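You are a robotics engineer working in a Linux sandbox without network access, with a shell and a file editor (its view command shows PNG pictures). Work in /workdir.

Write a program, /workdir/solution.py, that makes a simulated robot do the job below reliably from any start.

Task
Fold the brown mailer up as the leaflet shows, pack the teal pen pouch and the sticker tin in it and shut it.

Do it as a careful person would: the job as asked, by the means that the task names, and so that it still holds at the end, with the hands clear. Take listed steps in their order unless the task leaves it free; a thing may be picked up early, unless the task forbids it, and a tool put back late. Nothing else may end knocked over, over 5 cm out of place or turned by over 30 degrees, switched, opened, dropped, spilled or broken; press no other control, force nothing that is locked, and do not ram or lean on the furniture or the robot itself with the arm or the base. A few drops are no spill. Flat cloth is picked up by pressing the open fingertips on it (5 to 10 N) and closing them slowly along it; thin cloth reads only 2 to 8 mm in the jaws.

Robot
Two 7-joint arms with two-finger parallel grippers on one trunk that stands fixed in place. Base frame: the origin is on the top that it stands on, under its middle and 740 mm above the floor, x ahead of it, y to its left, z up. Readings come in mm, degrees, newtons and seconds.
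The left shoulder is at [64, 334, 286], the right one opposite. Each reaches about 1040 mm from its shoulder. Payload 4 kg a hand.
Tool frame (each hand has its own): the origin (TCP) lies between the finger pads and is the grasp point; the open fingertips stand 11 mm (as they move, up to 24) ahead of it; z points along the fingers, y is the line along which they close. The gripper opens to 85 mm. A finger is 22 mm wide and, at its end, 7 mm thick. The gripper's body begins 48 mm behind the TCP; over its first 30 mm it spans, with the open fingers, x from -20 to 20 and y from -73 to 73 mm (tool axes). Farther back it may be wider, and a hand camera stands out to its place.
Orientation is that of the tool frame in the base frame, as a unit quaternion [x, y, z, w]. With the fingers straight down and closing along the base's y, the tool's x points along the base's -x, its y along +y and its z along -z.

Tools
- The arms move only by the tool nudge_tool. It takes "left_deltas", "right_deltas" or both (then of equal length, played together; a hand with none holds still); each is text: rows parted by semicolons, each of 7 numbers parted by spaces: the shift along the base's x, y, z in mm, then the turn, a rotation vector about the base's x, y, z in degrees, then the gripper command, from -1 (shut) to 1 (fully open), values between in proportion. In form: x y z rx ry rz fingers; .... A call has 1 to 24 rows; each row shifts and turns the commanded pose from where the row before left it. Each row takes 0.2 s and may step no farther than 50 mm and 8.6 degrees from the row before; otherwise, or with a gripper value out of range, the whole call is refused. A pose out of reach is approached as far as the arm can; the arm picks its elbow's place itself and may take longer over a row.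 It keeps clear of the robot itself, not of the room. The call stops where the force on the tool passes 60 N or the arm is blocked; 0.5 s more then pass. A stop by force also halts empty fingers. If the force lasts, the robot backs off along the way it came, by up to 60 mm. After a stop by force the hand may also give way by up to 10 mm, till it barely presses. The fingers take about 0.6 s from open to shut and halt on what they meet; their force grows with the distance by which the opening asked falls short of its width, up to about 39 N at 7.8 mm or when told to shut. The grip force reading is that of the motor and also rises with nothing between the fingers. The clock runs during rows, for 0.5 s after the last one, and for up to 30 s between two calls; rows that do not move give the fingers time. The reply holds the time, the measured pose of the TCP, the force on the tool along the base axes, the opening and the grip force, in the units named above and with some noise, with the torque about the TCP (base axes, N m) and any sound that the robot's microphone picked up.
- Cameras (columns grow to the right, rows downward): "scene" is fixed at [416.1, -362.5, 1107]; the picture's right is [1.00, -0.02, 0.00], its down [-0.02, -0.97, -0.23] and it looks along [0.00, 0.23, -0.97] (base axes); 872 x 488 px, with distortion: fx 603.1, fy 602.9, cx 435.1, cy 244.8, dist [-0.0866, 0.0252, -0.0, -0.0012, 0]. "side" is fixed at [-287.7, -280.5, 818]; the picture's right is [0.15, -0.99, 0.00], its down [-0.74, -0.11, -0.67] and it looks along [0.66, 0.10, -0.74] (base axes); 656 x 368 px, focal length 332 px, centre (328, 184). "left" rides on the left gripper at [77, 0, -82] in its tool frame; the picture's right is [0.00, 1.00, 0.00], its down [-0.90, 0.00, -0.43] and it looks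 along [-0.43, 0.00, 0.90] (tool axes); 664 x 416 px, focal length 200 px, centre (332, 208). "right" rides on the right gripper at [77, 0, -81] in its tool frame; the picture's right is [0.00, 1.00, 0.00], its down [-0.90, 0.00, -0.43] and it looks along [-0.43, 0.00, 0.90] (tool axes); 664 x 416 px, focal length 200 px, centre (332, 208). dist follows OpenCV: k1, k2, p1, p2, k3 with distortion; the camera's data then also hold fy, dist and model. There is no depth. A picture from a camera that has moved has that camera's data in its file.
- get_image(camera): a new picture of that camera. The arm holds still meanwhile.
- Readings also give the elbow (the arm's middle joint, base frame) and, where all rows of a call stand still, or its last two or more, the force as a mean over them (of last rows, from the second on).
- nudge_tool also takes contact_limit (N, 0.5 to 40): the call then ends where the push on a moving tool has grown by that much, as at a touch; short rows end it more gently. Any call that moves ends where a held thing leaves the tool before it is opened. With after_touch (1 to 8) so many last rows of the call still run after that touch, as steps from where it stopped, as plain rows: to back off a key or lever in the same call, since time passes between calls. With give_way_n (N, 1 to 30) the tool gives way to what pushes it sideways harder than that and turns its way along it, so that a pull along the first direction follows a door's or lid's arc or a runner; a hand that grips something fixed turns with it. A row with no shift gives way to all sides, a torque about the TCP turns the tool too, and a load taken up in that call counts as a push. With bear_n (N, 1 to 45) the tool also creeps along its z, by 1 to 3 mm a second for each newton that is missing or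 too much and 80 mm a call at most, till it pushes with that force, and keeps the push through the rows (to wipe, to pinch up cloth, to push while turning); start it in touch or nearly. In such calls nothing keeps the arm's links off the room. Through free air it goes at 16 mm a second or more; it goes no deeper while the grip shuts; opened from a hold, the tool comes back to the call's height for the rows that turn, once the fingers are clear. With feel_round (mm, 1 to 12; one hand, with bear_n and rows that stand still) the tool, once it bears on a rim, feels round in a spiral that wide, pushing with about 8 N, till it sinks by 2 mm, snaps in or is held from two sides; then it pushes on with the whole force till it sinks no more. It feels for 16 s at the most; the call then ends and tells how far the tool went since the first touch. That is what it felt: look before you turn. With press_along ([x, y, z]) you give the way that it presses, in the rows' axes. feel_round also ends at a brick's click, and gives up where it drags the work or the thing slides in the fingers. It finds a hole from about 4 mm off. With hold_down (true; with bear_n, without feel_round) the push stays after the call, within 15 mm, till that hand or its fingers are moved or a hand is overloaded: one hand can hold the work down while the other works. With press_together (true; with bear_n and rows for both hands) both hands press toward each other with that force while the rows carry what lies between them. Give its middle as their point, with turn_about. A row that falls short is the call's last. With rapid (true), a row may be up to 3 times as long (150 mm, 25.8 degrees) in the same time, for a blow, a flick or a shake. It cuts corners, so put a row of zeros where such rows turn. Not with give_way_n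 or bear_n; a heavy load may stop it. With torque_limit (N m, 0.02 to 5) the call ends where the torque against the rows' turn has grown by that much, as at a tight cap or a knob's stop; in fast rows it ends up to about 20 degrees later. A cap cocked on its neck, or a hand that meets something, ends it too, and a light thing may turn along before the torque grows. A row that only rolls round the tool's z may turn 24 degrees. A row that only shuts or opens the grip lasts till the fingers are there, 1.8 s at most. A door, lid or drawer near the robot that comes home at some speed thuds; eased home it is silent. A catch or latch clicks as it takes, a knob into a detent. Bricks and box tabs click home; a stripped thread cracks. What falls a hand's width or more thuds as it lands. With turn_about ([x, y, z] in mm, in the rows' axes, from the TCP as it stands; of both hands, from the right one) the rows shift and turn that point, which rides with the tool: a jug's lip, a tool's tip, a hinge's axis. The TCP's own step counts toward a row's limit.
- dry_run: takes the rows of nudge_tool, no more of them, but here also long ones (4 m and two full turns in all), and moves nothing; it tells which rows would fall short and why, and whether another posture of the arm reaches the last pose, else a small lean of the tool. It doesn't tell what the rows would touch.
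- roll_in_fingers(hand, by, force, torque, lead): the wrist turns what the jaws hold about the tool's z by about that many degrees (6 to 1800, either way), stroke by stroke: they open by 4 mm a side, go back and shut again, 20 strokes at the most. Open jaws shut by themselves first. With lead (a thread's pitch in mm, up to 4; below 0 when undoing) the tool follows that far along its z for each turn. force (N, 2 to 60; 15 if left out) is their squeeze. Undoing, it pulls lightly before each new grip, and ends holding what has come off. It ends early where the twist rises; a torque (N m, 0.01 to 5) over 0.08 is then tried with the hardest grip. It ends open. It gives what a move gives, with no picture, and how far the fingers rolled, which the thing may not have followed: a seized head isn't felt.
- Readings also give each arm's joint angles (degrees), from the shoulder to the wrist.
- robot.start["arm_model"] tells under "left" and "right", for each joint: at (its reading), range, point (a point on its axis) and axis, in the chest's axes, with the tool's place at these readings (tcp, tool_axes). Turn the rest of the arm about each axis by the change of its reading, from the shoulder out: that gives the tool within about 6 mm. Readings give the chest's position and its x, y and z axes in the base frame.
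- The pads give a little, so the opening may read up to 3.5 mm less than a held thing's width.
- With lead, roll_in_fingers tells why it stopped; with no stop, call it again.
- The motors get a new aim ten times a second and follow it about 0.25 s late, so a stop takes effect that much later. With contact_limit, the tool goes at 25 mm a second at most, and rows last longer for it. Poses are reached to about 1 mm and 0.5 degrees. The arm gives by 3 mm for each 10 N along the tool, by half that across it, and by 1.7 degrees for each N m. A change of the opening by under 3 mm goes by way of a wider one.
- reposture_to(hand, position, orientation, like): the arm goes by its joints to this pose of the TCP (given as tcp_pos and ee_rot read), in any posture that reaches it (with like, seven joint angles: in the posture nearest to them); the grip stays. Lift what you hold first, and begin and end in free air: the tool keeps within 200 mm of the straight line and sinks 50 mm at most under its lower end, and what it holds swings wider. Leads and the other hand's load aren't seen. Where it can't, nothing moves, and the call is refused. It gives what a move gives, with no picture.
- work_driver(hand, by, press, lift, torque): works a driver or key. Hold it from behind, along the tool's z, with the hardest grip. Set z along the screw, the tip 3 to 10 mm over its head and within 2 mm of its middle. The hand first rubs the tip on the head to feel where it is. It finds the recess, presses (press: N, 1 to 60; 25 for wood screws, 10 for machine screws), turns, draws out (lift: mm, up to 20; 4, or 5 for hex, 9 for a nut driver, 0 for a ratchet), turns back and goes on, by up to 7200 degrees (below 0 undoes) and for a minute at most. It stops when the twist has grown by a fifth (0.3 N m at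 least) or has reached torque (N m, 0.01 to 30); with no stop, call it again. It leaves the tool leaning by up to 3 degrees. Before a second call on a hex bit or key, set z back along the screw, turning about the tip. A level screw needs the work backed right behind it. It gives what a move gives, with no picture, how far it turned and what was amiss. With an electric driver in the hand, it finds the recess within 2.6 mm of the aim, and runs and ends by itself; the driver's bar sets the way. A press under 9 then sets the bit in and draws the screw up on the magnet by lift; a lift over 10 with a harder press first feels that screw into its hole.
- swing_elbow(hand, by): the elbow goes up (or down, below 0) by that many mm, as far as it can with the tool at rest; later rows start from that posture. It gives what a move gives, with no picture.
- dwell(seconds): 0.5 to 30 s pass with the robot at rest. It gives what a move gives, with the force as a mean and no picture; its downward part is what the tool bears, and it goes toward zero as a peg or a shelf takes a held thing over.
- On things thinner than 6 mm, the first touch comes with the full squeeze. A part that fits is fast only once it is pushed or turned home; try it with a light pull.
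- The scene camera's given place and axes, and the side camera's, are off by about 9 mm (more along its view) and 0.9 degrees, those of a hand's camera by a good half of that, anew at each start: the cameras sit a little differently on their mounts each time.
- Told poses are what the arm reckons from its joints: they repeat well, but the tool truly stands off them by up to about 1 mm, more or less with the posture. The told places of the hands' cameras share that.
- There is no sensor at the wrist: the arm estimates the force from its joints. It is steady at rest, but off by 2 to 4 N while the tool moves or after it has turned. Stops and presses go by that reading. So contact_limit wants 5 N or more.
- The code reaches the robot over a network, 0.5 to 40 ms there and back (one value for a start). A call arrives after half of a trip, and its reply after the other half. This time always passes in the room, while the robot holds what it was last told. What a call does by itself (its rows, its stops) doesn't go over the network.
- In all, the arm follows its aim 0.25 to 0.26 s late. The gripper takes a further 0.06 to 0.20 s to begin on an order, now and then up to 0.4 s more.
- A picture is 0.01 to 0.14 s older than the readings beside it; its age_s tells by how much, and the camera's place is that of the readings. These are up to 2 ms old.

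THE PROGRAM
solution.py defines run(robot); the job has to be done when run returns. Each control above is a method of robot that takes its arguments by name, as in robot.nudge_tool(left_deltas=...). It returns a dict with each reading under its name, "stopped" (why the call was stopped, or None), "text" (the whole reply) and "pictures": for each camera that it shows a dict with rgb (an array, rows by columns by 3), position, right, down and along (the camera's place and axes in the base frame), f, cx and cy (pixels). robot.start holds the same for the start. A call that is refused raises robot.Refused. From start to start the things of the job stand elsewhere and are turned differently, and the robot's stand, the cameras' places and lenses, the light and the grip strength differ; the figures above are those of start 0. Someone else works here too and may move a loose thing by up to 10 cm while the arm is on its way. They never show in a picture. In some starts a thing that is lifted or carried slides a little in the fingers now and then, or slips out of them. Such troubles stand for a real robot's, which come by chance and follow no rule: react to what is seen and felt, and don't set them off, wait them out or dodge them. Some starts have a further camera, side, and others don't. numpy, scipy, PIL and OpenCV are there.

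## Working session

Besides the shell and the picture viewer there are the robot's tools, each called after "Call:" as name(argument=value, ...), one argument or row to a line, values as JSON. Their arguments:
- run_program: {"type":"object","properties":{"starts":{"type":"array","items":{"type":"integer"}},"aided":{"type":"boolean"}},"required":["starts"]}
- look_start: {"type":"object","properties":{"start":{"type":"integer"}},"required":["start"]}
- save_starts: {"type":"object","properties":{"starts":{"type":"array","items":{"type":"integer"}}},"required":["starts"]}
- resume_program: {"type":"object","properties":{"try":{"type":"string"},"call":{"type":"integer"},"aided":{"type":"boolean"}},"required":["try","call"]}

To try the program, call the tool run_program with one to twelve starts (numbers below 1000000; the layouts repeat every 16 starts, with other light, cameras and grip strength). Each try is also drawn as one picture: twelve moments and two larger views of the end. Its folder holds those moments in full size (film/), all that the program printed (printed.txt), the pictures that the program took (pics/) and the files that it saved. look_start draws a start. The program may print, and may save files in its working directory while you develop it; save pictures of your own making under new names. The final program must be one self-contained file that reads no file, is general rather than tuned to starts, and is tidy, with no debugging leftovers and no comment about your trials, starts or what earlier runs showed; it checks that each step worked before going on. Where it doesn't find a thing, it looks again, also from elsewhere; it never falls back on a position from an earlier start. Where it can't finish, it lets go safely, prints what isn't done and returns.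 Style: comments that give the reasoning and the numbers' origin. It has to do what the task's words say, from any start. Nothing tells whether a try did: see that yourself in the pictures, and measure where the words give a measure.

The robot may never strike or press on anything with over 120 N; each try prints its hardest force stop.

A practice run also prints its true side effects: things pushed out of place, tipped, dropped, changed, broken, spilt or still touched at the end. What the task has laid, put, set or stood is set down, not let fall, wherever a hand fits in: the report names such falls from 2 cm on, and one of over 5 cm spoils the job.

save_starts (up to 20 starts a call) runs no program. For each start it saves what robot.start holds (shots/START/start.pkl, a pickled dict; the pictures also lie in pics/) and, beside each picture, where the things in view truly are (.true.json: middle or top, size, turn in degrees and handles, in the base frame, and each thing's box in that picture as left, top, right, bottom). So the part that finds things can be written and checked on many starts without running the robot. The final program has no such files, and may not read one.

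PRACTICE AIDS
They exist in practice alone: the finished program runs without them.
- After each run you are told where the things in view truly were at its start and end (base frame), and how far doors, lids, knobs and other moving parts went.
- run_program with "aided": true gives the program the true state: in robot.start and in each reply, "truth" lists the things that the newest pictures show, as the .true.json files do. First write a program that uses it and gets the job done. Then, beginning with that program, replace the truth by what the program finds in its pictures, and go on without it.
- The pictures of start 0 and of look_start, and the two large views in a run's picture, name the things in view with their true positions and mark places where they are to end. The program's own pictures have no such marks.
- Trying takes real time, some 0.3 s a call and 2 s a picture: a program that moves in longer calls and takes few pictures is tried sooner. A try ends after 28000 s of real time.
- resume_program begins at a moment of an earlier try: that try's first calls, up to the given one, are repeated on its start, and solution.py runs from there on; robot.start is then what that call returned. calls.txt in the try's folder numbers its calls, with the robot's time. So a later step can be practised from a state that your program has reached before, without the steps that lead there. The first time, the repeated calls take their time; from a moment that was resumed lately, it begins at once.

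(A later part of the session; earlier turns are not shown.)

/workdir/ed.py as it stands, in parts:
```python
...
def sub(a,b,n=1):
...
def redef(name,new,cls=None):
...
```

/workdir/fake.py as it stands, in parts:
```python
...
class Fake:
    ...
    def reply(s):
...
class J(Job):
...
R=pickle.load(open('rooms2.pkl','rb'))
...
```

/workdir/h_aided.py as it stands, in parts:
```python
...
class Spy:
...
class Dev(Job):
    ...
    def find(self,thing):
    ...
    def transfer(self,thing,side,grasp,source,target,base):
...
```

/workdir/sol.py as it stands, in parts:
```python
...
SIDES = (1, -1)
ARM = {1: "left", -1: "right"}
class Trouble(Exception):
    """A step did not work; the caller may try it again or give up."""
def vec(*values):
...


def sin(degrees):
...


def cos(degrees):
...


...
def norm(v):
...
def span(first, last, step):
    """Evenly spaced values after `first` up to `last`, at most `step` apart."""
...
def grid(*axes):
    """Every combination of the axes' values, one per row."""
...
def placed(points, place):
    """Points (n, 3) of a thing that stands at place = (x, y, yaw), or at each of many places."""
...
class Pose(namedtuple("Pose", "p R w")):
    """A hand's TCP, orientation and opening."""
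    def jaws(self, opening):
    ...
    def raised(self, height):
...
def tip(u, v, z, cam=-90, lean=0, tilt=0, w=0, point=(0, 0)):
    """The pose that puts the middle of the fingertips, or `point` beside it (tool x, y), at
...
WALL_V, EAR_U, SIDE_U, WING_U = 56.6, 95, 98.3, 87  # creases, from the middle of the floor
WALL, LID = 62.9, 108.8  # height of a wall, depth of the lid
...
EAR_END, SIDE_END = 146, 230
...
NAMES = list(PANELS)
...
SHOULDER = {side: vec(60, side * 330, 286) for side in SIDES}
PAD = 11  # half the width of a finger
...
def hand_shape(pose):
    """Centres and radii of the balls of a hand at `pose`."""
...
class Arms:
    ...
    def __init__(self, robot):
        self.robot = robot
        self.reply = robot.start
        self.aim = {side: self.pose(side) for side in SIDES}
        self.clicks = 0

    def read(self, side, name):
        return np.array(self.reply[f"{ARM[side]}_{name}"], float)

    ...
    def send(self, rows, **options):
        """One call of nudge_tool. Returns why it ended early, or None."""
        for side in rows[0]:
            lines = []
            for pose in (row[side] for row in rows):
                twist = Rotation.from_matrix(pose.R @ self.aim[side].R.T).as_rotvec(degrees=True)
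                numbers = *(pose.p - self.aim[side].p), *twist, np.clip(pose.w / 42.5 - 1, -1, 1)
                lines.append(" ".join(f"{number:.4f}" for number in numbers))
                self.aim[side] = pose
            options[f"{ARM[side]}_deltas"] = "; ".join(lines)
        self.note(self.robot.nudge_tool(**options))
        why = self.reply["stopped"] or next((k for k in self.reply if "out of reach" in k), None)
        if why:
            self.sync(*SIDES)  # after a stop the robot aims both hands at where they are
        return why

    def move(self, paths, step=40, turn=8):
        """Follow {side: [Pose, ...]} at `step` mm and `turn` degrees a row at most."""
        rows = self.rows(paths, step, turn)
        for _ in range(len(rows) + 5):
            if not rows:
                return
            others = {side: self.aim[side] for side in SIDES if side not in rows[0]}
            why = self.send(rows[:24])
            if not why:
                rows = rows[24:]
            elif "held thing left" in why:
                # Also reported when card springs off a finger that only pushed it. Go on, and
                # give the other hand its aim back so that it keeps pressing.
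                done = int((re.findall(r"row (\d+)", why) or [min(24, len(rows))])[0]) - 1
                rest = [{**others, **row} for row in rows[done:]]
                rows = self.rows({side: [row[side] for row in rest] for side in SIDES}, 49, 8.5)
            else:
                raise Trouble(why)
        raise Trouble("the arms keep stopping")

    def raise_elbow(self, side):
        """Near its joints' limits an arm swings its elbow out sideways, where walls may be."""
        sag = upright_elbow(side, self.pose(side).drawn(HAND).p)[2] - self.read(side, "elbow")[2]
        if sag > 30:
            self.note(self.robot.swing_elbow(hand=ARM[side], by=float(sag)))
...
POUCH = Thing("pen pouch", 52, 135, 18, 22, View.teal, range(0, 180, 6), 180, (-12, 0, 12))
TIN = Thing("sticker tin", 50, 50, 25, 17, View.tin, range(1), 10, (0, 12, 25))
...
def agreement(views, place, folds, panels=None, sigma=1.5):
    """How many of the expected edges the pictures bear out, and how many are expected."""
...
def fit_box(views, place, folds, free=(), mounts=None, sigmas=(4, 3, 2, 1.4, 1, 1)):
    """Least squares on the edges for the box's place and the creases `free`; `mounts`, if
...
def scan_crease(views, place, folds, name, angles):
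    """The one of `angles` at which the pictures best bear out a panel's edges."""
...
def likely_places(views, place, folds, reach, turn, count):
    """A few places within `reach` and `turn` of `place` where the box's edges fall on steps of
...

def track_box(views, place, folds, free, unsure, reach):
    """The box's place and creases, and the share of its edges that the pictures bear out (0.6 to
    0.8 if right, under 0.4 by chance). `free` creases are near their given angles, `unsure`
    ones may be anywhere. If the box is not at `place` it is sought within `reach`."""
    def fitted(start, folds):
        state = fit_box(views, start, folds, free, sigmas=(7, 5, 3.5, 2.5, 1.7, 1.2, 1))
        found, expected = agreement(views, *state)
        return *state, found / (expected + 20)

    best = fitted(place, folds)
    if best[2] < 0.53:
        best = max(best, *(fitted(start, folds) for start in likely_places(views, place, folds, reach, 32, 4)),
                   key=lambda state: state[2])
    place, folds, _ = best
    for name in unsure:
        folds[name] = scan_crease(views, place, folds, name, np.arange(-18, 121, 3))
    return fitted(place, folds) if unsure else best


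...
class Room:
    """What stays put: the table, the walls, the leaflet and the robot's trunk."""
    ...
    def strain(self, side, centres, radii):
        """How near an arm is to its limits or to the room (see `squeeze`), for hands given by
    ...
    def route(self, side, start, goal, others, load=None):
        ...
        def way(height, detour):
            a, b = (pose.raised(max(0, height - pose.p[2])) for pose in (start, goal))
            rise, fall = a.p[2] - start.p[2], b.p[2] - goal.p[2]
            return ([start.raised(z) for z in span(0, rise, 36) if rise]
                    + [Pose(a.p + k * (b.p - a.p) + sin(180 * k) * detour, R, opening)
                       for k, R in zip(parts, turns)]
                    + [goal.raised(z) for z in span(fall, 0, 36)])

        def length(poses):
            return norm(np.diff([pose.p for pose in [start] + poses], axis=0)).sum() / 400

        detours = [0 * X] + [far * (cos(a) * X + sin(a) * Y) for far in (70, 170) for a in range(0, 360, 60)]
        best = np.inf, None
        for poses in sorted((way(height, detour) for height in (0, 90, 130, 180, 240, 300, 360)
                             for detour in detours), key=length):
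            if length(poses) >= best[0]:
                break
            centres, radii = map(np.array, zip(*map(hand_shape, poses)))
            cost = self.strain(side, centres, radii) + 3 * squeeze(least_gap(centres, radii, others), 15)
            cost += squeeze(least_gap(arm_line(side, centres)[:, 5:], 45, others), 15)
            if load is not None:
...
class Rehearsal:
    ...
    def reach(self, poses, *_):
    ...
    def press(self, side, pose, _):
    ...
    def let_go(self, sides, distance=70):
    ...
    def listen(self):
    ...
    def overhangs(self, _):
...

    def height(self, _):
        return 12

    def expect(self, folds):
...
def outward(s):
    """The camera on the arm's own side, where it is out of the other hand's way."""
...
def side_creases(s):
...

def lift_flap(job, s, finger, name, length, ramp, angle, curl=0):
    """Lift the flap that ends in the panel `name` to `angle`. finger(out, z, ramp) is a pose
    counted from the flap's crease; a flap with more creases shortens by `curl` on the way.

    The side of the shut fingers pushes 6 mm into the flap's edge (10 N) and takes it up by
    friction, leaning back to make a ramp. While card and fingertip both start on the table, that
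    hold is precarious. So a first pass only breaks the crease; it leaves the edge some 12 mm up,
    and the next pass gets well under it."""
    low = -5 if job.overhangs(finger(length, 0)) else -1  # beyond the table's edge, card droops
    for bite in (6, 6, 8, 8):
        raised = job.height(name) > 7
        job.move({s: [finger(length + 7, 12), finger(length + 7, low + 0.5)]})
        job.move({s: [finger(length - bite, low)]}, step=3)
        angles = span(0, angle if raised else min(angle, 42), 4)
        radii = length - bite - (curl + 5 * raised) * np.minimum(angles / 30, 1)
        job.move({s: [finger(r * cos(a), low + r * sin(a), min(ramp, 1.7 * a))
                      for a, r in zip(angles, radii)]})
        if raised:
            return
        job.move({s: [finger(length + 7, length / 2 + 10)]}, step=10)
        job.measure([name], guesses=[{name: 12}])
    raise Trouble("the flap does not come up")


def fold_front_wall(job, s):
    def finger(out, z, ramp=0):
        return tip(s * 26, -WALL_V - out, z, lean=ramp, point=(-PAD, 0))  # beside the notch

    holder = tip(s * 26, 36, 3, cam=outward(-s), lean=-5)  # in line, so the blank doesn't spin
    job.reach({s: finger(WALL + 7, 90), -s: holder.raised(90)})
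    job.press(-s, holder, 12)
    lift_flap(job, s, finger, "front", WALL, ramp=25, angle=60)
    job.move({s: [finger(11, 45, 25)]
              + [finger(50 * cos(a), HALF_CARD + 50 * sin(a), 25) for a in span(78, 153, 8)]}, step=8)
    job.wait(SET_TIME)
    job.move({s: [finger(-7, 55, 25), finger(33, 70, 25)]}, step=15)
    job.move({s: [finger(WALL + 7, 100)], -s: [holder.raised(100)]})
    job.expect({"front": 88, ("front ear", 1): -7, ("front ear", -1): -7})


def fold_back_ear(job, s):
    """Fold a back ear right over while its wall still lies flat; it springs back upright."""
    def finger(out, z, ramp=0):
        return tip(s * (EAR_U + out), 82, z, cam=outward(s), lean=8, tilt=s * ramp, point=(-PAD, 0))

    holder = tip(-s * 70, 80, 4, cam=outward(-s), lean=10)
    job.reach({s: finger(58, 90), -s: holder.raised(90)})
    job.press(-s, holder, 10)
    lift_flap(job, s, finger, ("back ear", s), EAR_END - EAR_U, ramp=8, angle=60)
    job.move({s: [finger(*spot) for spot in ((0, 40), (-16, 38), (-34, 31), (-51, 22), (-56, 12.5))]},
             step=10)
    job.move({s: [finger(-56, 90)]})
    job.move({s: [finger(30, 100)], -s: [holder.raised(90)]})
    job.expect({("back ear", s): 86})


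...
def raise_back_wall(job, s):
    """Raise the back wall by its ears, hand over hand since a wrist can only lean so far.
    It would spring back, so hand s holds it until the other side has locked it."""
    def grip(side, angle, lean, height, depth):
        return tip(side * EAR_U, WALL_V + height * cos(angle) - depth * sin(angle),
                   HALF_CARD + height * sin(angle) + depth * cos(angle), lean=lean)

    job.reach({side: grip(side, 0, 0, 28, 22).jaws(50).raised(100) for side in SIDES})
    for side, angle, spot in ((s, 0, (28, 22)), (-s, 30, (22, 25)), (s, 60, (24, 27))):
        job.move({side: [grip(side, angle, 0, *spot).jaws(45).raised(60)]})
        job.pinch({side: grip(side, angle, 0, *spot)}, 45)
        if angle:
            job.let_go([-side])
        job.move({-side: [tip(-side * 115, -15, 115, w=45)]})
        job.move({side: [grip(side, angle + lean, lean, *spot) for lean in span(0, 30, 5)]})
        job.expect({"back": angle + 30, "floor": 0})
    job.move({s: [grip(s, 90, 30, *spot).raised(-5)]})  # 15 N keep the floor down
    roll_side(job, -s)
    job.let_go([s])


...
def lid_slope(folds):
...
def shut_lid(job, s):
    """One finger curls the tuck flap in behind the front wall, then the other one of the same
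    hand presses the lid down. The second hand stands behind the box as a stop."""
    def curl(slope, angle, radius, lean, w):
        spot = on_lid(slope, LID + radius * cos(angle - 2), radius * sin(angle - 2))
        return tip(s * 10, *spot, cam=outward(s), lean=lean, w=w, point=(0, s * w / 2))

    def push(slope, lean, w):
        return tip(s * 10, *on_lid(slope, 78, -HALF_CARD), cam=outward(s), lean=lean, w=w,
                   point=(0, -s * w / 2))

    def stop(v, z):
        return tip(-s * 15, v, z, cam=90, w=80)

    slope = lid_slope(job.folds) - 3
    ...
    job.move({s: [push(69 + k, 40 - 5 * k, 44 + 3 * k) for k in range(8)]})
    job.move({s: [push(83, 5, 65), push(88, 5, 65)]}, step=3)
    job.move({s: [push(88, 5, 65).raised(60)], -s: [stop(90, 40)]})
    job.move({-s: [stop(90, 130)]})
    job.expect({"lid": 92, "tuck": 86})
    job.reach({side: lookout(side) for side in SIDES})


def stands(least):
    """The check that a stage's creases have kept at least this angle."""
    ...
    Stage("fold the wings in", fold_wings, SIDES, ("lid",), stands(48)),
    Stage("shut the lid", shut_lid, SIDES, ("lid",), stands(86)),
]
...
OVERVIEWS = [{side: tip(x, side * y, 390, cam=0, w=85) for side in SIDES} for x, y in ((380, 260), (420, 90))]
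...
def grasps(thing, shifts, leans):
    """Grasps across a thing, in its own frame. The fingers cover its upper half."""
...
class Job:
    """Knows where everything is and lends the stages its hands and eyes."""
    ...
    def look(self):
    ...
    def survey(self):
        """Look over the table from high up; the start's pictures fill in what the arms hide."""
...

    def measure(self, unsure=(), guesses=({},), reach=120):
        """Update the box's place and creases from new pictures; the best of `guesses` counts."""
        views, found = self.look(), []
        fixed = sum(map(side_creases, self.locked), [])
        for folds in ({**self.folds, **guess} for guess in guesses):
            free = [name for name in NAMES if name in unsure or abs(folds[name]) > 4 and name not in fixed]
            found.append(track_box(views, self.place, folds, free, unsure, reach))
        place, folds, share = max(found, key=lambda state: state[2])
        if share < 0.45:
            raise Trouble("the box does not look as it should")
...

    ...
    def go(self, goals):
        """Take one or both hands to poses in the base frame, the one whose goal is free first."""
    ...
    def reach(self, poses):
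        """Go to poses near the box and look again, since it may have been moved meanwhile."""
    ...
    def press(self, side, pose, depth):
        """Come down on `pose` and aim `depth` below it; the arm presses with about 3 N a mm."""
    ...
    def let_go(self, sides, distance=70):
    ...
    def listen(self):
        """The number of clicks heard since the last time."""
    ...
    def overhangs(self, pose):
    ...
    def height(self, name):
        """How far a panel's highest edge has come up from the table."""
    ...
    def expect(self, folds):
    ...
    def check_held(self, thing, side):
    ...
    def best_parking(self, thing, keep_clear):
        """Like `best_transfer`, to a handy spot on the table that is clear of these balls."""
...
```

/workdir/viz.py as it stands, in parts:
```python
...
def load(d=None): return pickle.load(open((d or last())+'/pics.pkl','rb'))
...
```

Call:
resume_program(
  try="036_start3",
  call=257,
  aided=true,
)

```text
start 3: the program ran to its end; ended at 452 s after 36 calls; force stops 0; side effects: order box left side is still touched; order box left inner is still touched; picture: runs/037_start3/film.png
truly, at the start (base frame, mm): brown mailer middle [206.0, -102.0, 2.0], turned 56.0 degrees; teal pen pouch middle [265.0, -399.0, 11.0], turned -36.0 degrees; brown mailer inside top [203.0, -100.0, 3.0], turned 56.0 degrees; sticker tin middle [62.0, 220.0, 9.0], turned -25.0 degrees; brown mailer right front ear middle [345.0, -51.0, 2.0], turned to -0.0 degrees (shut 90.0, open 0.0); brown mailer front wall middle [279.0, -151.0, 2.0], turned to 0.0 degrees (shut 90.0, open 0.0); brown mailer right wall top middle [298.0, 35.0, 2.0], turned to 0.0 degrees (shut 90.0, open 0.0); brown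 mailer right outer wall middle [279.0, 6.0, 2.0], turned to -0.0 degrees (shut 90.0, open 0.0); brown mailer right inner wall middle [317.0, 63.0, 2.0], turned to 0.0 degrees (shut 90.0, open 0.0); brown mailer right back ear middle [201.0, 46.0, 2.0], turned to 0.0 degrees (shut 90.0, open 0.0)
truly, at the end (base frame, mm): brown mailer middle [311.0, -141.0, 2.0], turned 100.0 degrees; teal pen pouch middle [325.0, -534.0, 11.0], turned 180.0 degrees; brown mailer inside top [307.0, -141.0, 3.0], turned 100.0 degrees; sticker tin middle [62.0, 220.0, 9.0], turned -25.0 degrees; brown mailer left wall top middle [329.0, -234.0, 64.0], turned to 93.8 degrees (shut 90.0, open 0.0); brown mailer left outer wall middle [329.0, -237.0, 33.0], turned to 89.8 degrees (shut 90.0, open 0.0); brown mailer left inner wall middle [328.0, -231.0, 33.0], turned to 86.6 degrees (shut 90.0, open 0.0); brown mailer left front ear middle [360.0, -228.0, 32.0], turned to 89.5 degrees (shut 90.0, open 0.0); brown mailer left back ear middle [295.0, -240.0, 34.0], turned to 89.5 degrees (shut 90.0, open 0.0); brown mailer right wall top middle [294.0, -47.0, 65.0], turned to 89.2 degrees (shut 90.0, open 0.0); brown mailer right lid wing middle [225.0, -44.0, 119.0], turned to 0.1 degrees (shut 90.0, open 0.0); brown mailer right inner wall middle [295.0, -51.0, 34.0], turned to 90.2 degrees (shut 90.0, open 0.0); brown mailer right outer wall middle [294.0, -44.0, 33.0], turned to 89.5 degrees (shut 90.0, open 0.0); brown mailer left lid wing middle [265.0, -261.0, 119.0], turned to -0.3 degrees (shut 90.0, open 0.0); brown mailer right front ear middle [325.0, -41.0, 32.0], turned to 89.5 degrees (shut 90.0, open 0.0); brown mailer front wall middle [367.0, -130.0, 33.0], turned to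 89.9 degrees (shut 90.0, open 0.0)
truly, parts that move: brown mailer right front ear turns from 90 (shut) to 0 (open) degrees: -0 at the start, -39.9 to 149.6 on the way, 89.5 at the end; brown mailer front wall turns from 90 (shut) to 0 (open) degrees: 0 at the start, 0 to 149.7 on the way, 89.9 at the end; brown mailer right wall top turns from 90 (shut) to 0 (open) degrees: 0 at the start, -0.1 to 94.4 on the way, 89.2 at the end; brown mailer right outer wall turns from 90 (shut) to 0 (open) degrees: -0 at the start, -0 to 90.4 on the way, 89.5 at the end; brown mailer right inner wall turns from 90 (shut) to 0 (open) degrees: 0 at the start, -0.1 to 101.9 on the way, 90.2 at the end; brown mailer right back ear turns from 90 (shut) to 0 (open) degrees: 0 at the start, -0.1 to 170.7 on the way, 90 at the end; brown mailer left front ear turns from 90 (shut) to 0 (open) degrees: -0 at the start, -39.9 to 148.9 on the way, 89.5 at the end; brown mailer left inner wall turns from 90 (shut) to 0 (open) degrees: 0 at the start, 0 to 107.9 on the way, 86.6 at the end
260  o+=89 t+=94 i+=42 fe+=89 be+=89 front=90 back=85 l*[59 1 43] F[-1 3 3] w0 r[-94 -5 29] F[-6 1 14] w10
263  o+=? t+=47 i+=19 fe+=? be+=? front=90 back=85 l*[219 -4 133] F[1 4 -1] w50 r[-94 -5 29] F[-6 1 15] w10
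266  o+=46 t+=47 i+=19 fe+=? be+=? front=90 back=85 l*[219 -4 60] F[0 4 -0] w50 r[-94 -5 29] F[-7 -0 14] w10
269  o+=90 t+=67 i+=24 fe+=90 be+=90 front=? back=? l*[79 -4 63] F[-0 5 -2] w50 r[-93 -4 29] F[-5 2 10] w10
272  o+=90 t+=93 i+=37 fe+=90 be+=90 front=90 back=? l*[77 -5 33] F[2 7 2] w48 r[-93 -3 29] F[-4 4 15] w10
275  o+=89 t+=82 i+=86 fe+=90 be+=89 front=90 back=? l*[92 -6 18] F[-3 8 11] w20 r[-93 -4 29] F[-6 1 9] w10
278  o+=90 t+=78 i+=102 fe+=90 be+=90 front=90 back=? l*[96 -6 19] F[5 7 1] w10 r[-94 -4 29] F[-7 -1 12] w10
281  o+=90 t+=79 i+=100 fe+=90 be+=90 front=90 back=? l*[95 -5 12] F[1 5 -0] w37 r[-93 -3 29] F[-5 1 6] w10
284  o+=90 t+=79 i+=100 fe+=90 be+=90 front=? back=? l*[95 -5 78] F[-2 5 0] w37 r[-93 -3 29] F[-4 4 13] w10
287  o+=90 t+=79 i+=100 fe+=90 be+=90 front=? back=? l*[93 -5 78] F[-0 6 -0] w0 r[-93 -3 29] F[-5 4 15] w10
290  o+=90 t+=89 i+=90 fe+=90 be+=90 front=? back=? l*[90 -5 65] F[1 7 16] w0 r[-93 -3 29] F[-4 1 12] w10 | heard: click, click
293  o+=90 t+=89 i+=90 fe+=90 be+=? front=90 back=? l*[94 -5 110] F[-0 6 -0] w0 r[-92 -3 29] F[-3 4 15] w10
```

```bash
cd /workdir
python3 - <<'EOF'
from ed import *
redef('lift_flap','''
def lift_flap(job, s, finger, length, ramp, angle, curl=0):
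    """Lift a flat flap to `angle`. finger(out, z, ramp) is a pose counted from the flap's
    crease; a flap with more creases in it shortens by `curl` on the way.

    The side of the shut fingers pushes 6 mm into the flap's edge (10 N) and takes it up by
    friction, leaning back to make a ramp. While card and fingertip both start on the table, that
    hold is precarious. So a first pass only breaks the crease; it leaves the edge some 12 mm up,
    and the second pass gets well under it."""
    low = -5 if job.overhangs(finger(length, 0)) else -1  # beyond the table's edge, card droops

    def sweep(last, under):
        job.move({s: [finger(length + 7, 12), finger(length + 7, low + 0.5)]})
        job.move({s: [finger(length - 6, low)]}, step=3)
        angles = span(0, last, 4)
        radii = length - 6 - (curl + under) * np.minimum(angles / 30, 1)
        job.move({s: [finger(r * cos(a), low + r * sin(a), min(ramp, 1.7 * a))
                      for a, r in zip(angles, radii)]})

    sweep(min(angle, 42), 0)
    job.move({s: [finger(length + 7, length / 2 + 10)]}, step=10)
    job.measure()
    sweep(angle, 5)
''')
sub('finger, "front", WALL,','finger, WALL,')
sub('finger, ("back ear", s), EAR_END','finger, EAR_END')
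sub('job.move({s: [finger(30, 100)], -s','job.move({s: [finger(30, 100).jaws(85)], -s')
redef('roll_side','''
def side_states(s):
    """How a side flap can be: half rolled, lying, sprung out again after rolling, or rolled."""
    return [dict(zip(side_creases(s), angles))
            for angles in ((46, 50, 19), (0, 0, 10), (50, 50, 60), (90, 80, 100))]


def bend_side(job, s):
    """Bend a side flap over the ears with shut fingers; an open fingertip would fold under it."""
    def finger(out, z, ramp=0):
        lean = np.clip(z / 8, 0, 10)  # upright on the table, clear of the lid higher up
        return tip(s * (SIDE_U + out), 7 - lean, z, cam=outward(s), lean=lean, tilt=s * ramp,
                   point=(-PAD, 0))

    job.reach({s: finger(139, 100)})
    lift_flap(job, s, finger, SIDE_END - SIDE_U, ramp=15, angle=30, curl=12)
    job.move({s: [finger(*spot) for spot in ((72, 78, 22), (40, 97, 28), (0, 102, 25),
                                             (-28, 90, 18), (-44, 66, 8), (-48, 42, 0))]}, step=10)
    job.move({s: [finger(-48, 135), finger(70, 140).jaws(85)]}, step=25)
    job.measure(guesses=side_states(s))


def lock_side(job, s):
    """Take a bent side flap down inside the box and drive its tabs into the floor's slots."""
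    def fork(u, z, w, tilt=0):
        """Open fingers, the inner one's tip at u, z."""
        return tip(s * u, -5, z, lean=8, tilt=s * tilt, w=w, point=(0, s * w / 2))

    # The outer finger stands the wall up while the inner one sweeps the flap over and down.
    job.move({s: [fork(170, 140, 58, 15), fork(170, 66, 58, 20)]})
    job.move({s: [fork(120, 76, 58, 35), fork(56, 72, 58, 35)]}, step=10)
    job.listen()
    job.move({s: [fork(55, 50, 52, 15), fork(53, 32, 48)]}, step=5.5, turn=3)
    # The outer finger stays at the wall while the inner one draws the flap's foot up to it.
    job.move({s: [fork(u, max(12, 80 - 0.9 * u), 101 - u) for u in span(54, 90, 4)]
              + [fork(90, 12, 10).jaws(0)]})
    job.move({s: [fork(90, 12, 10).jaws(8)]})
    job.move({s: [fork(77, 12, 36)]})
    job.move({s: [fork(77, 78, 36)]})
    job.press(s, tip(s * 93, -5, 66, lean=8), 14)  # the tabs snap in at a good 20 N
    job.move({s: [tip(s * 93, -5, 140, lean=8)]})
    if job.listen() >= 2:
        job.expect(dict.fromkeys(side_creases(s), 90))
        job.locked.add(s)
    else:
        job.measure(guesses=side_states(s))


def roll_side(job, s):
    for _ in range(6):
        (bend_side if job.folds["outer", s] < 25 else lock_side)(job, s)
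        if s in job.locked:
            return
    raise Trouble("the side's tabs do not click home")
''')
sub('''    def height(self, _):
        return 12
''','''    def measure(self, guesses=({},)):
        self.expect(guesses[0])
''')
redef('height','',cls='Job')
sub('push(83, 5, 65), push(88, 5, 65)]','push(83, 5, 65), push(91, 5, 65)]')
sub('push(88, 5, 65).raised(60)','push(91, 5, 65).raised(60)')
sub('job.expect({"lid": 92, "tuck": 86})','job.expect({"lid": 93, "tuck": 86})')
sub('shut_lid, SIDES, ("lid",), stands(86))','shut_lid, SIDES, ("lid",), lambda job, _: lid_slope(job.folds) > 80)')
redef('track_box','''
def track_box(views, place, guesses, fixed, unsure, reach):
    """The box's place and creases, and the share of its edges that the pictures bear out (0.6 to
    0.8 if right, under 0.4 by chance). The creases are near those of one of the `guesses`, except
    that `unsure` ones may be anywhere. If the box is not at `place` it is sought within `reach`."""
    def fitted(start, folds):
        free = [name for name in NAMES if name in unsure or abs(folds[name]) > 4 and name not in fixed]
        state = fit_box(views, start, folds, free, sigmas=(7, 5, 3.5, 2.5, 1.7, 1.2, 1))
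        found, expected = agreement(views, *state)
        return *state, found / (expected + 20)

    states = [fitted(place, folds) for folds in guesses]
    if max(share for _, _, share in states) < 0.53:
        states += [fitted(start, folds) for folds in guesses
                   for start in likely_places(views, place, folds, reach, 32, 4)]
    place, folds, share = max(states, key=lambda state: state[2])
    for name in unsure:
        folds[name] = scan_crease(views, place, folds, name, np.arange(-18, 121, 3))
    return fitted(place, folds) if unsure else (place, folds, share)
''')
redef('measure','''
    def measure(self, unsure=(), guesses=({},), reach=120):
        """Update the box's place and creases from new pictures; the best of `guesses` counts."""
        place, folds, share = track_box(self.look(), self.place, [{**self.folds, **g} for g in guesses],
                                        sum(map(side_creases, self.locked), []), unsure, reach)
        if share < 0.45:
            raise Trouble("the box does not look as it should")
        self.place, self.folds = place, folds
''',cls='Job')
sub('''        why = self.reply["stopped"] or next((k for k in self.reply if "out of reach" in k), None)
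''','''        why = self.reply["stopped"] or "".join(
            f"{key}: {value}" for key, value in self.reply.items() if "out of reach" in key)
''')
sub('Returns why it ended early, or None.','Returns why it ended early, if it did.')
redef('move','''
    def move(self, paths, step=40, turn=8):
        """Follow {side: [Pose, ...]} at `step` mm and `turn` degrees a row at most."""
        rows, stops = self.rows(paths, step, turn), 0
        while rows:
            others = {side: self.aim[side] for side in SIDES if side not in rows[0]}
            why = self.send(rows[:24])
            if not why:
                rows = rows[24:]
                continue
            last = int((re.findall(r"row (\\d+)", why) or [min(24, len(rows))])[0]) - 1
            miss = max(norm(self.aim[side].p - pose.p) for side, pose in rows[last].items())
            stops += 1
            # Two stops are harmless: a row that falls just short, and "the held thing left",
            # which card also sets off when it springs from a finger that only pushed it.
            if "out of reach" in why and miss < 15 and stops < 8:
                rows[last] = {side: self.aim[side] if f"{ARM[side]} hand" in why else pose
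                              for side, pose in rows[last].items()}
            elif "held thing left" not in why or self.carrying or stops >= 8:
                raise Trouble(why)
            # The other hand gets its aim back, so that it keeps pressing.
            rest = [{**others, **row} for row in rows[last:]]
            rows = self.rows({side: [row[side] for row in rest] for side in SIDES}, 49, 8.5)
''',cls='Arms')
sub('''        self.clicks = 0

    def read''','''        self.clicks = 0
        self.carrying = False

    def read''')
EOF
./mk; cat > t1.py <<'EOF'
from data import *
from sol import *
import sol,glob
exec(open('fake.py').read().split("R=pickle")[0])
f=Fake(); j=f.job=J(f)
n,vs,room,mounts,things,packed,left=pickle.load(open(sorted(glob.glob('runs/032_start8/state*'))[1],'rb'))
vars(j).update(vs); j.room=Room.__new__(Room); vars(j.room).update(room); j.things={POUCH:things['pen pouch'],TIN:things['sticker tin']}
print(room)
src=j.things[POUCH]+grid([0],[0],[0,180])
for g in grasps(POUCH,[-35,0,35],[-45,-30,0,15,30]):
    c,r=hand_shape(g.jaws(72)); print(g.p.round(),g.R[:,2].round(1),[j.room.strain(sd,placed(c,src),r).round(2) for sd in SIDES])
EOF
python3 t1.py
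```

```text
{'edges': [(array([1., 0.]), np.float64(344.0), np.False_), (array([0., 1.]), np.float64(704.0), np.True_), (array([-1.,  0.]), np.float64(504.0), np.True_), (array([-0., -1.]), np.float64(576.0), np.False_)], 'leaflet': array([-220.,  -68.,  104.])}
[  0. -21.  27.] [ 0.  -0.7 -0.7] [array([ 4.5, 53.8]), array([4.5, 6.8])]
[  0. -25.  30.] [ 0.  -0.5 -0.9] [array([ 4.2, 15.6]), array([14.4, 18.6])]
[  0. -35.  31.] [ 0.  0. -1.] [array([4.5, 4.8]), array([32.9, 29. ])]
[  0. -40.  31.] [ 0.   0.3 -1. ] [array([7.7, 2.6]), array([16. , 11.7])]
[  0. -45.  30.] [ 0.   0.5 -0.9] [array([38.5,  0.6]), array([3.4, 1.8])]
[ 0. 14. 27.] [ 0.  -0.7 -0.7] [array([ 2.6, 79.1]), array([2.1, 2.9])]
[ 0. 10. 30.] [ 0.  -0.5 -0.9] [array([ 1.9, 24.4]), array([6.4, 9.9])]
[ 0.  0. 31.] [ 0.  0. -1.] [array([5.8, 7.8]), array([35.4, 35.4])]
[ 0. -5. 31.] [ 0.   0.3 -1. ] [array([6.6, 5.2]), array([26.6, 21.2])]
[  0. -10.  30.] [ 0.   0.5 -0.9] [array([22.3,  3.4]), array([9.9, 6.1])]
[ 0. 49. 27.] [ 0.  -0.7 -0.7] [array([  2.1, 117.1]), array([1.9, 1.8])]
[ 0. 45. 30.] [ 0.  -0.5 -0.9] [array([ 2.5, 40.5]), array([3.1, 4.2])]
[ 0. 35. 31.] [ 0.  0. -1.] [array([2.8, 6.5]), array([29. , 32.9])]
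[ 0. 30. 31.] [ 0.   0.3 -1. ] [array([4.7, 7.4]), array([33.1, 30.8])]
[ 0. 25. 30.] [ 0.   0.5 -0.9] [array([13.5,  6.2]), array([18.6, 14.4])]
```

```bash
cd /workdir && python3 - <<'EOF'
from ed import *
sub('''                    + [Pose(a.p + k * (b.p - a.p) + sin(180 * k) * detour, R, opening)
                       for k, R in zip(parts, turns)]
''','''                    + [Pose(a.p + k * (b.p - a.p) + aside, R, opening)
                       for k, aside, R in zip(parts, detour, turns)]
''')
sub('''        detours = [0 * X] + [far * (cos(a) * X + sin(a) * Y) for far in (70, 170) for a in range(0, 360, 60)]
''','''        # Detours are bulges to six sides, and the swing around the arm's own column.
        detours = [np.outer(sin(180 * parts), far * vec(cos(a), sin(a), 0))
                   for far, a in [(0, 0), *grid((70, 170), range(0, 360, 60))]]
        a, b = (complex(*(pose.p - SHOULDER[side])[:2]) for pose in (start, goal))
        for wider in (1, 1.3):
            arc = a ** (1 - parts) * b ** parts * wider ** sin(180 * parts) - (a + parts * (b - a))
            detours.append(np.c_[arc.real, arc.imag, 0 * parts])
''')
EOF
cat > x.py <<'EOF'
def run(robot):
    spy=Spy(robot); job=spy.job=Dev(spy); job.survey(); NM={POUCH:'teal pen pouch',TIN:'sticker tin'}
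    def held(thing,side):
        spy.T={}; r=spy.get_image(camera=ARM[side]); t=spy.T.get(NM[thing]); p=job.arms.pose(side)
        out.append('%s w%.0f t%s'%(((np.array(t['centre'])-p.p)@p.R).round().astype(int) if t else None,p.w,t and t['tilt']))
        Job.check_held(job,thing,side)
    job.check_held=held
    for k in range(2):
        for thing in (POUCH,TIN):
            out=[]
            try:
                here=np.r_[job.things[thing][:2],0,70][None]
                job.transfer(thing,*job.best_parking(thing,here)[1:],0)
            except Trouble as e:
                out.append(str(e)[:90]); job.let_go(SIDES); job.go(OVERVIEWS[0]); job.find(thing)
            print(thing.name[-3:],spy.n,*out)
EOF
./mk h_aided.py x.py
```

```text
(no output)
```

Call:
run_program(
  starts=[101,102,104,105,107,109,110,111,113,114],
  aided=true,
)

```text
start 101: the program ran to its end; ended at 86 s after 75 calls; force stops 0; side effects: none; picture: runs/038_start101/film.png
truly, at the start (base frame, mm): brown mailer middle [215.0, 11.0, 2.0], turned 65.0 degrees; teal pen pouch middle [196.0, -263.0, 11.0], turned 156.0 degrees; brown mailer inside top [211.0, 13.0, 3.0], turned 65.0 degrees; sticker tin middle [214.0, 285.0, 9.0], turned -171.0 degrees; brown mailer front wall middle [294.0, -26.0, 2.0], turned to 0.0 degrees (shut 90.0, open 0.0); brown mailer left front ear middle [242.0, -134.0, 2.0], turned to -0.0 degrees (shut 90.0, open 0.0); brown mailer right front ear middle [344.0, 83.0, 2.0], turned to -0.0 degrees (shut 90.0, open 0.0); brown mailer right inner wall middle [299.0, 192.0, 2.0], turned to 0.0 degrees (shut 90.0, open 0.0); brown mailer right wall top middle [284.0, 161.0, 2.0], turned to 0.0 degrees (shut 90.0, open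 0.0); brown mailer left outer wall middle [160.0, -107.0, 2.0], turned to -0.0 degrees (shut 90.0, open 0.0); brown mailer right outer wall middle [270.0, 129.0, 2.0], turned to -0.0 degrees (shut 90.0, open 0.0); brown mailer left wall top middle [145.0, -138.0, 2.0], turned to 0.0 degrees (shut 90.0, open 0.0); brown mailer left inner wall middle [130.0, -169.0, 2.0], turned to 0.0 degrees (shut 90.0, open 0.0); brown mailer back wall middle [135.0, 48.0, 2.0], turned to -0.0 degrees (shut 90.0, open 0.0); brown mailer right back ear middle [187.0, 157.0, 2.0], turned to 0.0 degrees (shut 90.0, open 0.0); brown mailer left back ear middle [85.0, -61.0, 2.0], turned to 0.0 degrees (shut 90.0, open 0.0)
truly, at the end (base frame, mm): brown mailer middle [215.0, 11.0, 2.0], turned 65.0 degrees; teal pen pouch middle [325.0, -501.0, 11.0], turned 0.0 degrees; brown mailer inside top [211.0, 13.0, 3.0], turned 65.0 degrees; sticker tin middle [328.0, 302.0, 9.0], turned -90.0 degrees; brown mailer right inner wall middle [299.0, 192.0, 2.0], turned to 0.0 degrees (shut 90.0, open 0.0); brown mailer right wall top middle [284.0, 161.0, 2.0], turned to 0.0 degrees (shut 90.0, open 0.0); brown mailer right outer wall middle [270.0, 129.0, 2.0], turned to -0.0 degrees (shut 90.0, open 0.0); brown mailer right back ear middle [187.0, 157.0, 2.0], turned to 0.0 degrees (shut 90.0, open 0.0); brown mailer right front ear middle [344.0, 83.0, 2.0], turned to -0.0 degrees (shut 90.0, open 0.0); brown mailer right lid wing middle [103.0, 185.0, 2.0], turned to 0.0 degrees (shut 90.0, open 0.0); brown mailer back wall middle [135.0, 48.0, 2.0], turned to -0.0 degrees (shut 90.0, open 0.0); brown mailer front wall middle [294.0, -26.0, 2.0], turned to 0.0 degrees (shut 90.0, open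 0.0); brown mailer lid middle [56.0, 85.0, 2.0], turned to -0.0 degrees (shut 90.0, open 0.0); brown mailer left front ear middle [242.0, -134.0, 2.0], turned to -0.0 degrees (shut 90.0, open 0.0); brown mailer left inner wall middle [130.0, -169.0, 2.0], turned to 0.0 degrees (shut 90.0, open 0.0); brown mailer tuck flap middle [-18.0, 120.0, 2.0], turned to -0.0 degrees (shut 90.0, open 0.0)
truly, parts that move: brown mailer front wall turns from 90 (shut) to 0 (open) degrees: 0 at the start, 0 to 0 on the way, 0 at the end; brown mailer left front ear turns from 90 (shut) to 0 (open) degrees: -0 at the start, -0 to -0 on the way, -0 at the end; brown mailer right front ear turns from 90 (shut) to 0 (open) degrees: -0 at the start, -0 to -0 on the way, -0 at the end; brown mailer right inner wall turns from 90 (shut) to 0 (open) degrees: 0 at the start, 0 to 0 on the way, 0 at the end; brown mailer right wall top turns from 90 (shut) to 0 (open) degrees: 0 at the start, 0 to 0 on the way, 0 at the end; brown mailer left outer wall turns from 90 (shut) to 0 (open) degrees: -0 at the start, -0 to -0 on the way, -0 at the end; brown mailer right outer wall turns from 90 (shut) to 0 (open) degrees: -0 at the start, -0 to -0 on the way, -0 at the end; brown mailer left wall top turns from 90 (shut) to 0 (open) degrees: 0 at the start, 0 to 0 on the way, 0 at the end
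uch 23 [-4  0 26] w52 t3 [-4  0 25] w52 t4 [-5  0 25] w52 t1
tin 40 [ 2 -1 22] w50 t0 [ 3  0 22] w50 t0 [ 3 -1 22] w50 t0
uch 58 [-4  0 23] w52 t0 [-3  1 23] w52 t3 [-3  0 23] w52 t0
tin 75 [ 3  0 20] w50 t0 [ 3  0 20] w50 t0 [ 3  0 20] w50 t0

start 102: the program ran to its end; ended at 95 s after 77 calls; force stops 0; side effects: none; picture: runs/038_start102/film.png
truly, at the start (base frame, mm): brown mailer middle [241.0, 21.0, 2.0], turned 95.0 degrees; teal pen pouch middle [196.0, -338.0, 11.0], turned -106.0 degrees; brown mailer inside top [237.0, 21.0, 3.0], turned 95.0 degrees; sticker tin middle [80.0, 234.0, 9.0], turned -87.0 degrees; brown mailer right front ear middle [316.0, 149.0, 2.0], turned to -0.0 degrees (shut 90.0, open 0.0); brown mailer left front ear middle [338.0, -90.0, 2.0], turned to -0.0 degrees (shut 90.0, open 0.0); brown mailer front wall middle [328.0, 29.0, 2.0], turned to -0.0 degrees (shut 90.0, open 0.0); brown mailer left inner wall middle [259.0, -177.0, 2.0], turned to 0.0 degrees (shut 90.0, open 0.0); brown mailer left wall top middle [256.0, -143.0, 2.0], turned to 0.0 degrees (shut 90.0, open 0.0); brown mailer right outer wall middle [229.0, 151.0, 2.0], turned to -0.0 degrees (shut 90.0, open 0.0); brown mailer right wall top middle [225.0, 186.0, 2.0], turned to 0.0 degrees (shut 90.0, open 0.0); brown mailer right inner wall middle [222.0, 220.0, 2.0], turned to 0.0 degrees (shut 90.0, open 0.0); brown mailer left outer wall middle [253.0, -108.0, 2.0], turned to -0.0 degrees (shut 90.0, open 0.0); brown mailer right back ear middle [143.0, 133.0, 2.0], turned to 0.0 degrees (shut 90.0, open 0.0)
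truly, at the end (base frame, mm): brown mailer middle [241.0, 21.0, 2.0], turned 95.0 degrees; teal pen pouch middle [252.0, -296.0, 11.0], turned -58.0 degrees; brown mailer inside top [237.0, 21.0, 3.0], turned 95.0 degrees; sticker tin middle [292.0, 508.0, 9.0], turned -146.0 degrees; brown mailer left inner wall middle [259.0, -177.0, 2.0], turned to 0.0 degrees (shut 90.0, open 0.0); brown mailer left wall top middle [256.0, -143.0, 2.0], turned to 0.0 degrees (shut 90.0, open 0.0); brown mailer left outer wall middle [253.0, -108.0, 2.0], turned to -0.0 degrees (shut 90.0, open 0.0); brown mailer left back ear middle [165.0, -106.0, 2.0], turned to 0.0 degrees (shut 90.0, open 0.0); brown mailer left front ear middle [338.0, -90.0, 2.0], turned to -0.0 degrees (shut 90.0, open 0.0); brown mailer left lid wing middle [77.0, -105.0, 2.0], turned to 0.0 degrees (shut 90.0, open 0.0); brown mailer right inner wall middle [222.0, 220.0, 2.0], turned to 0.0 degrees (shut 90.0, open 0.0); brown mailer back wall middle [153.0, 13.0, 2.0], turned to -0.0 degrees (shut 90.0, open 0.0); brown mailer right wall top middle [225.0, 186.0, 2.0], turned to 0.0 degrees (shut 90.0, open 0.0); brown mailer front wall middle [328.0, 29.0, 2.0], turned to -0.0 degrees (shut 90.0, open 0.0); brown mailer lid middle [67.0, 5.0, 2.0], turned to -0.0 degrees (shut 90.0, open 0.0); brown mailer right front ear middle [316.0, 149.0, 2.0], turned to -0.0 degrees (shut 90.0, open 0.0)
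truly, parts that move: brown mailer right front ear turns from 90 (shut) to 0 (open) degrees: -0 at the start, -0 to -0 on the way, -0 at the end; brown mailer left front ear turns from 90 (shut) to 0 (open) degrees: -0 at the start, -0 to -0 on the way, -0 at the end; brown mailer front wall turns from 90 (shut) to 0 (open) degrees: -0 at the start, -0 to -0 on the way, -0 at the end; brown mailer left inner wall turns from 90 (shut) to 0 (open) degrees: 0 at the start, 0 to 0 on the way, 0 at the end; brown mailer left wall top turns from 90 (shut) to 0 (open) degrees: 0 at the start, 0 to 0 on the way, 0 at the end; brown mailer right outer wall turns from 90 (shut) to 0 (open) degrees: -0 at the start, -0 to -0 on the way, -0 at the end; brown mailer right wall top turns from 90 (shut) to 0 (open) degrees: 0 at the start, 0 to 0 on the way, 0 at the end; brown mailer right inner wall turns from 90 (shut) to 0 (open) degrees: 0 at the start, 0 to 0 on the way, 0 at the end
uch 23 [ 0  0 22] w52 t0 [-1  0 21] w52 t0 [ 0  0 22] w52 t0
tin 42 [-1  0 21] w50 t0 [-1  0 21] w50 t0 [-1  0 22] w50 t0
uch 60 [-3  0 22] w52 t0 [-3  0 22] w52 t0 [-3  0 22] w52 t0
tin 77 [ 3  0 20] w50 t0 [ 2  0 20] w50 t0 [ 2  0 20] w50 t0

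start 104: the program ran to its end; ended at 86 s after 76 calls; force stops 0; side effects: none; picture: runs/038_start104/film.png
truly, at the start (base frame, mm): brown mailer middle [202.0, 75.0, 2.0], turned 116.0 degrees; teal pen pouch middle [155.0, -310.0, 11.0], turned 9.0 degrees; brown mailer inside top [198.0, 73.0, 3.0], turned 116.0 degrees; sticker tin middle [214.0, 342.0, 9.0], turned -158.0 degrees; brown mailer left inner wall middle [289.0, -104.0, 2.0], turned to 0.0 degrees (shut 90.0, open 0.0); brown mailer left front ear middle [332.0, 5.0, 2.0], turned to -0.0 degrees (shut 90.0, open 0.0); brown mailer left wall top middle [274.0, -74.0, 2.0], turned to 0.0 degrees (shut 90.0, open 0.0); brown mailer left outer wall middle [259.0, -42.0, 2.0], turned to -0.0 degrees (shut 90.0, open 0.0); brown mailer left back ear middle [177.0, -71.0, 2.0], turned to 0.0 degrees (shut 90.0, open 0.0); brown mailer front wall middle [281.0, 113.0, 2.0], turned to 0.0 degrees (shut 90.0, open 0.0); brown mailer right front ear middle [227.0, 220.0, 2.0], turned to -0.0 degrees (shut 90.0, open 0.0); brown mailer left lid wing middle [93.0, -101.0, 2.0], turned to 0.0 degrees (shut 90.0, open 0.0); brown mailer back wall middle [123.0, 36.0, 2.0], turned to -0.0 degrees (shut 90.0, open 0.0)
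truly, at the end (base frame, mm): brown mailer middle [202.0, 75.0, 2.0], turned 116.0 degrees; teal pen pouch middle [149.0, -191.0, 11.0], turned -60.0 degrees; brown mailer inside top [198.0, 73.0, 3.0], turned 116.0 degrees; sticker tin middle [290.0, 300.0, 9.0], turned -128.0 degrees; brown mailer right front ear middle [227.0, 220.0, 2.0], turned to -0.0 degrees (shut 90.0, open 0.0); brown mailer left lid wing middle [93.0, -101.0, 2.0], turned to 0.0 degrees (shut 90.0, open 0.0); brown mailer left back ear middle [177.0, -71.0, 2.0], turned to 0.0 degrees (shut 90.0, open 0.0); brown mailer left inner wall middle [289.0, -104.0, 2.0], turned to 0.0 degrees (shut 90.0, open 0.0); brown mailer left wall top middle [274.0, -74.0, 2.0], turned to 0.0 degrees (shut 90.0, open 0.0); brown mailer left outer wall middle [259.0, -42.0, 2.0], turned to -0.0 degrees (shut 90.0, open 0.0); brown mailer right wall top middle [130.0, 223.0, 2.0], turned to 0.0 degrees (shut 90.0, open 0.0); brown mailer right outer wall middle [145.0, 191.0, 2.0], turned to -0.0 degrees (shut 90.0, open 0.0); brown mailer right inner wall middle [115.0, 254.0, 2.0], turned to 0.0 degrees (shut 90.0, open 0.0); brown mailer front wall middle [281.0, 113.0, 2.0], turned to 0.0 degrees (shut 90.0, open 0.0); brown mailer lid middle [45.0, -2.0, 2.0], turned to -0.0 degrees (shut 90.0, open 0.0); brown mailer back wall middle [123.0, 36.0, 2.0], turned to -0.0 degrees (shut 90.0, open 0.0)
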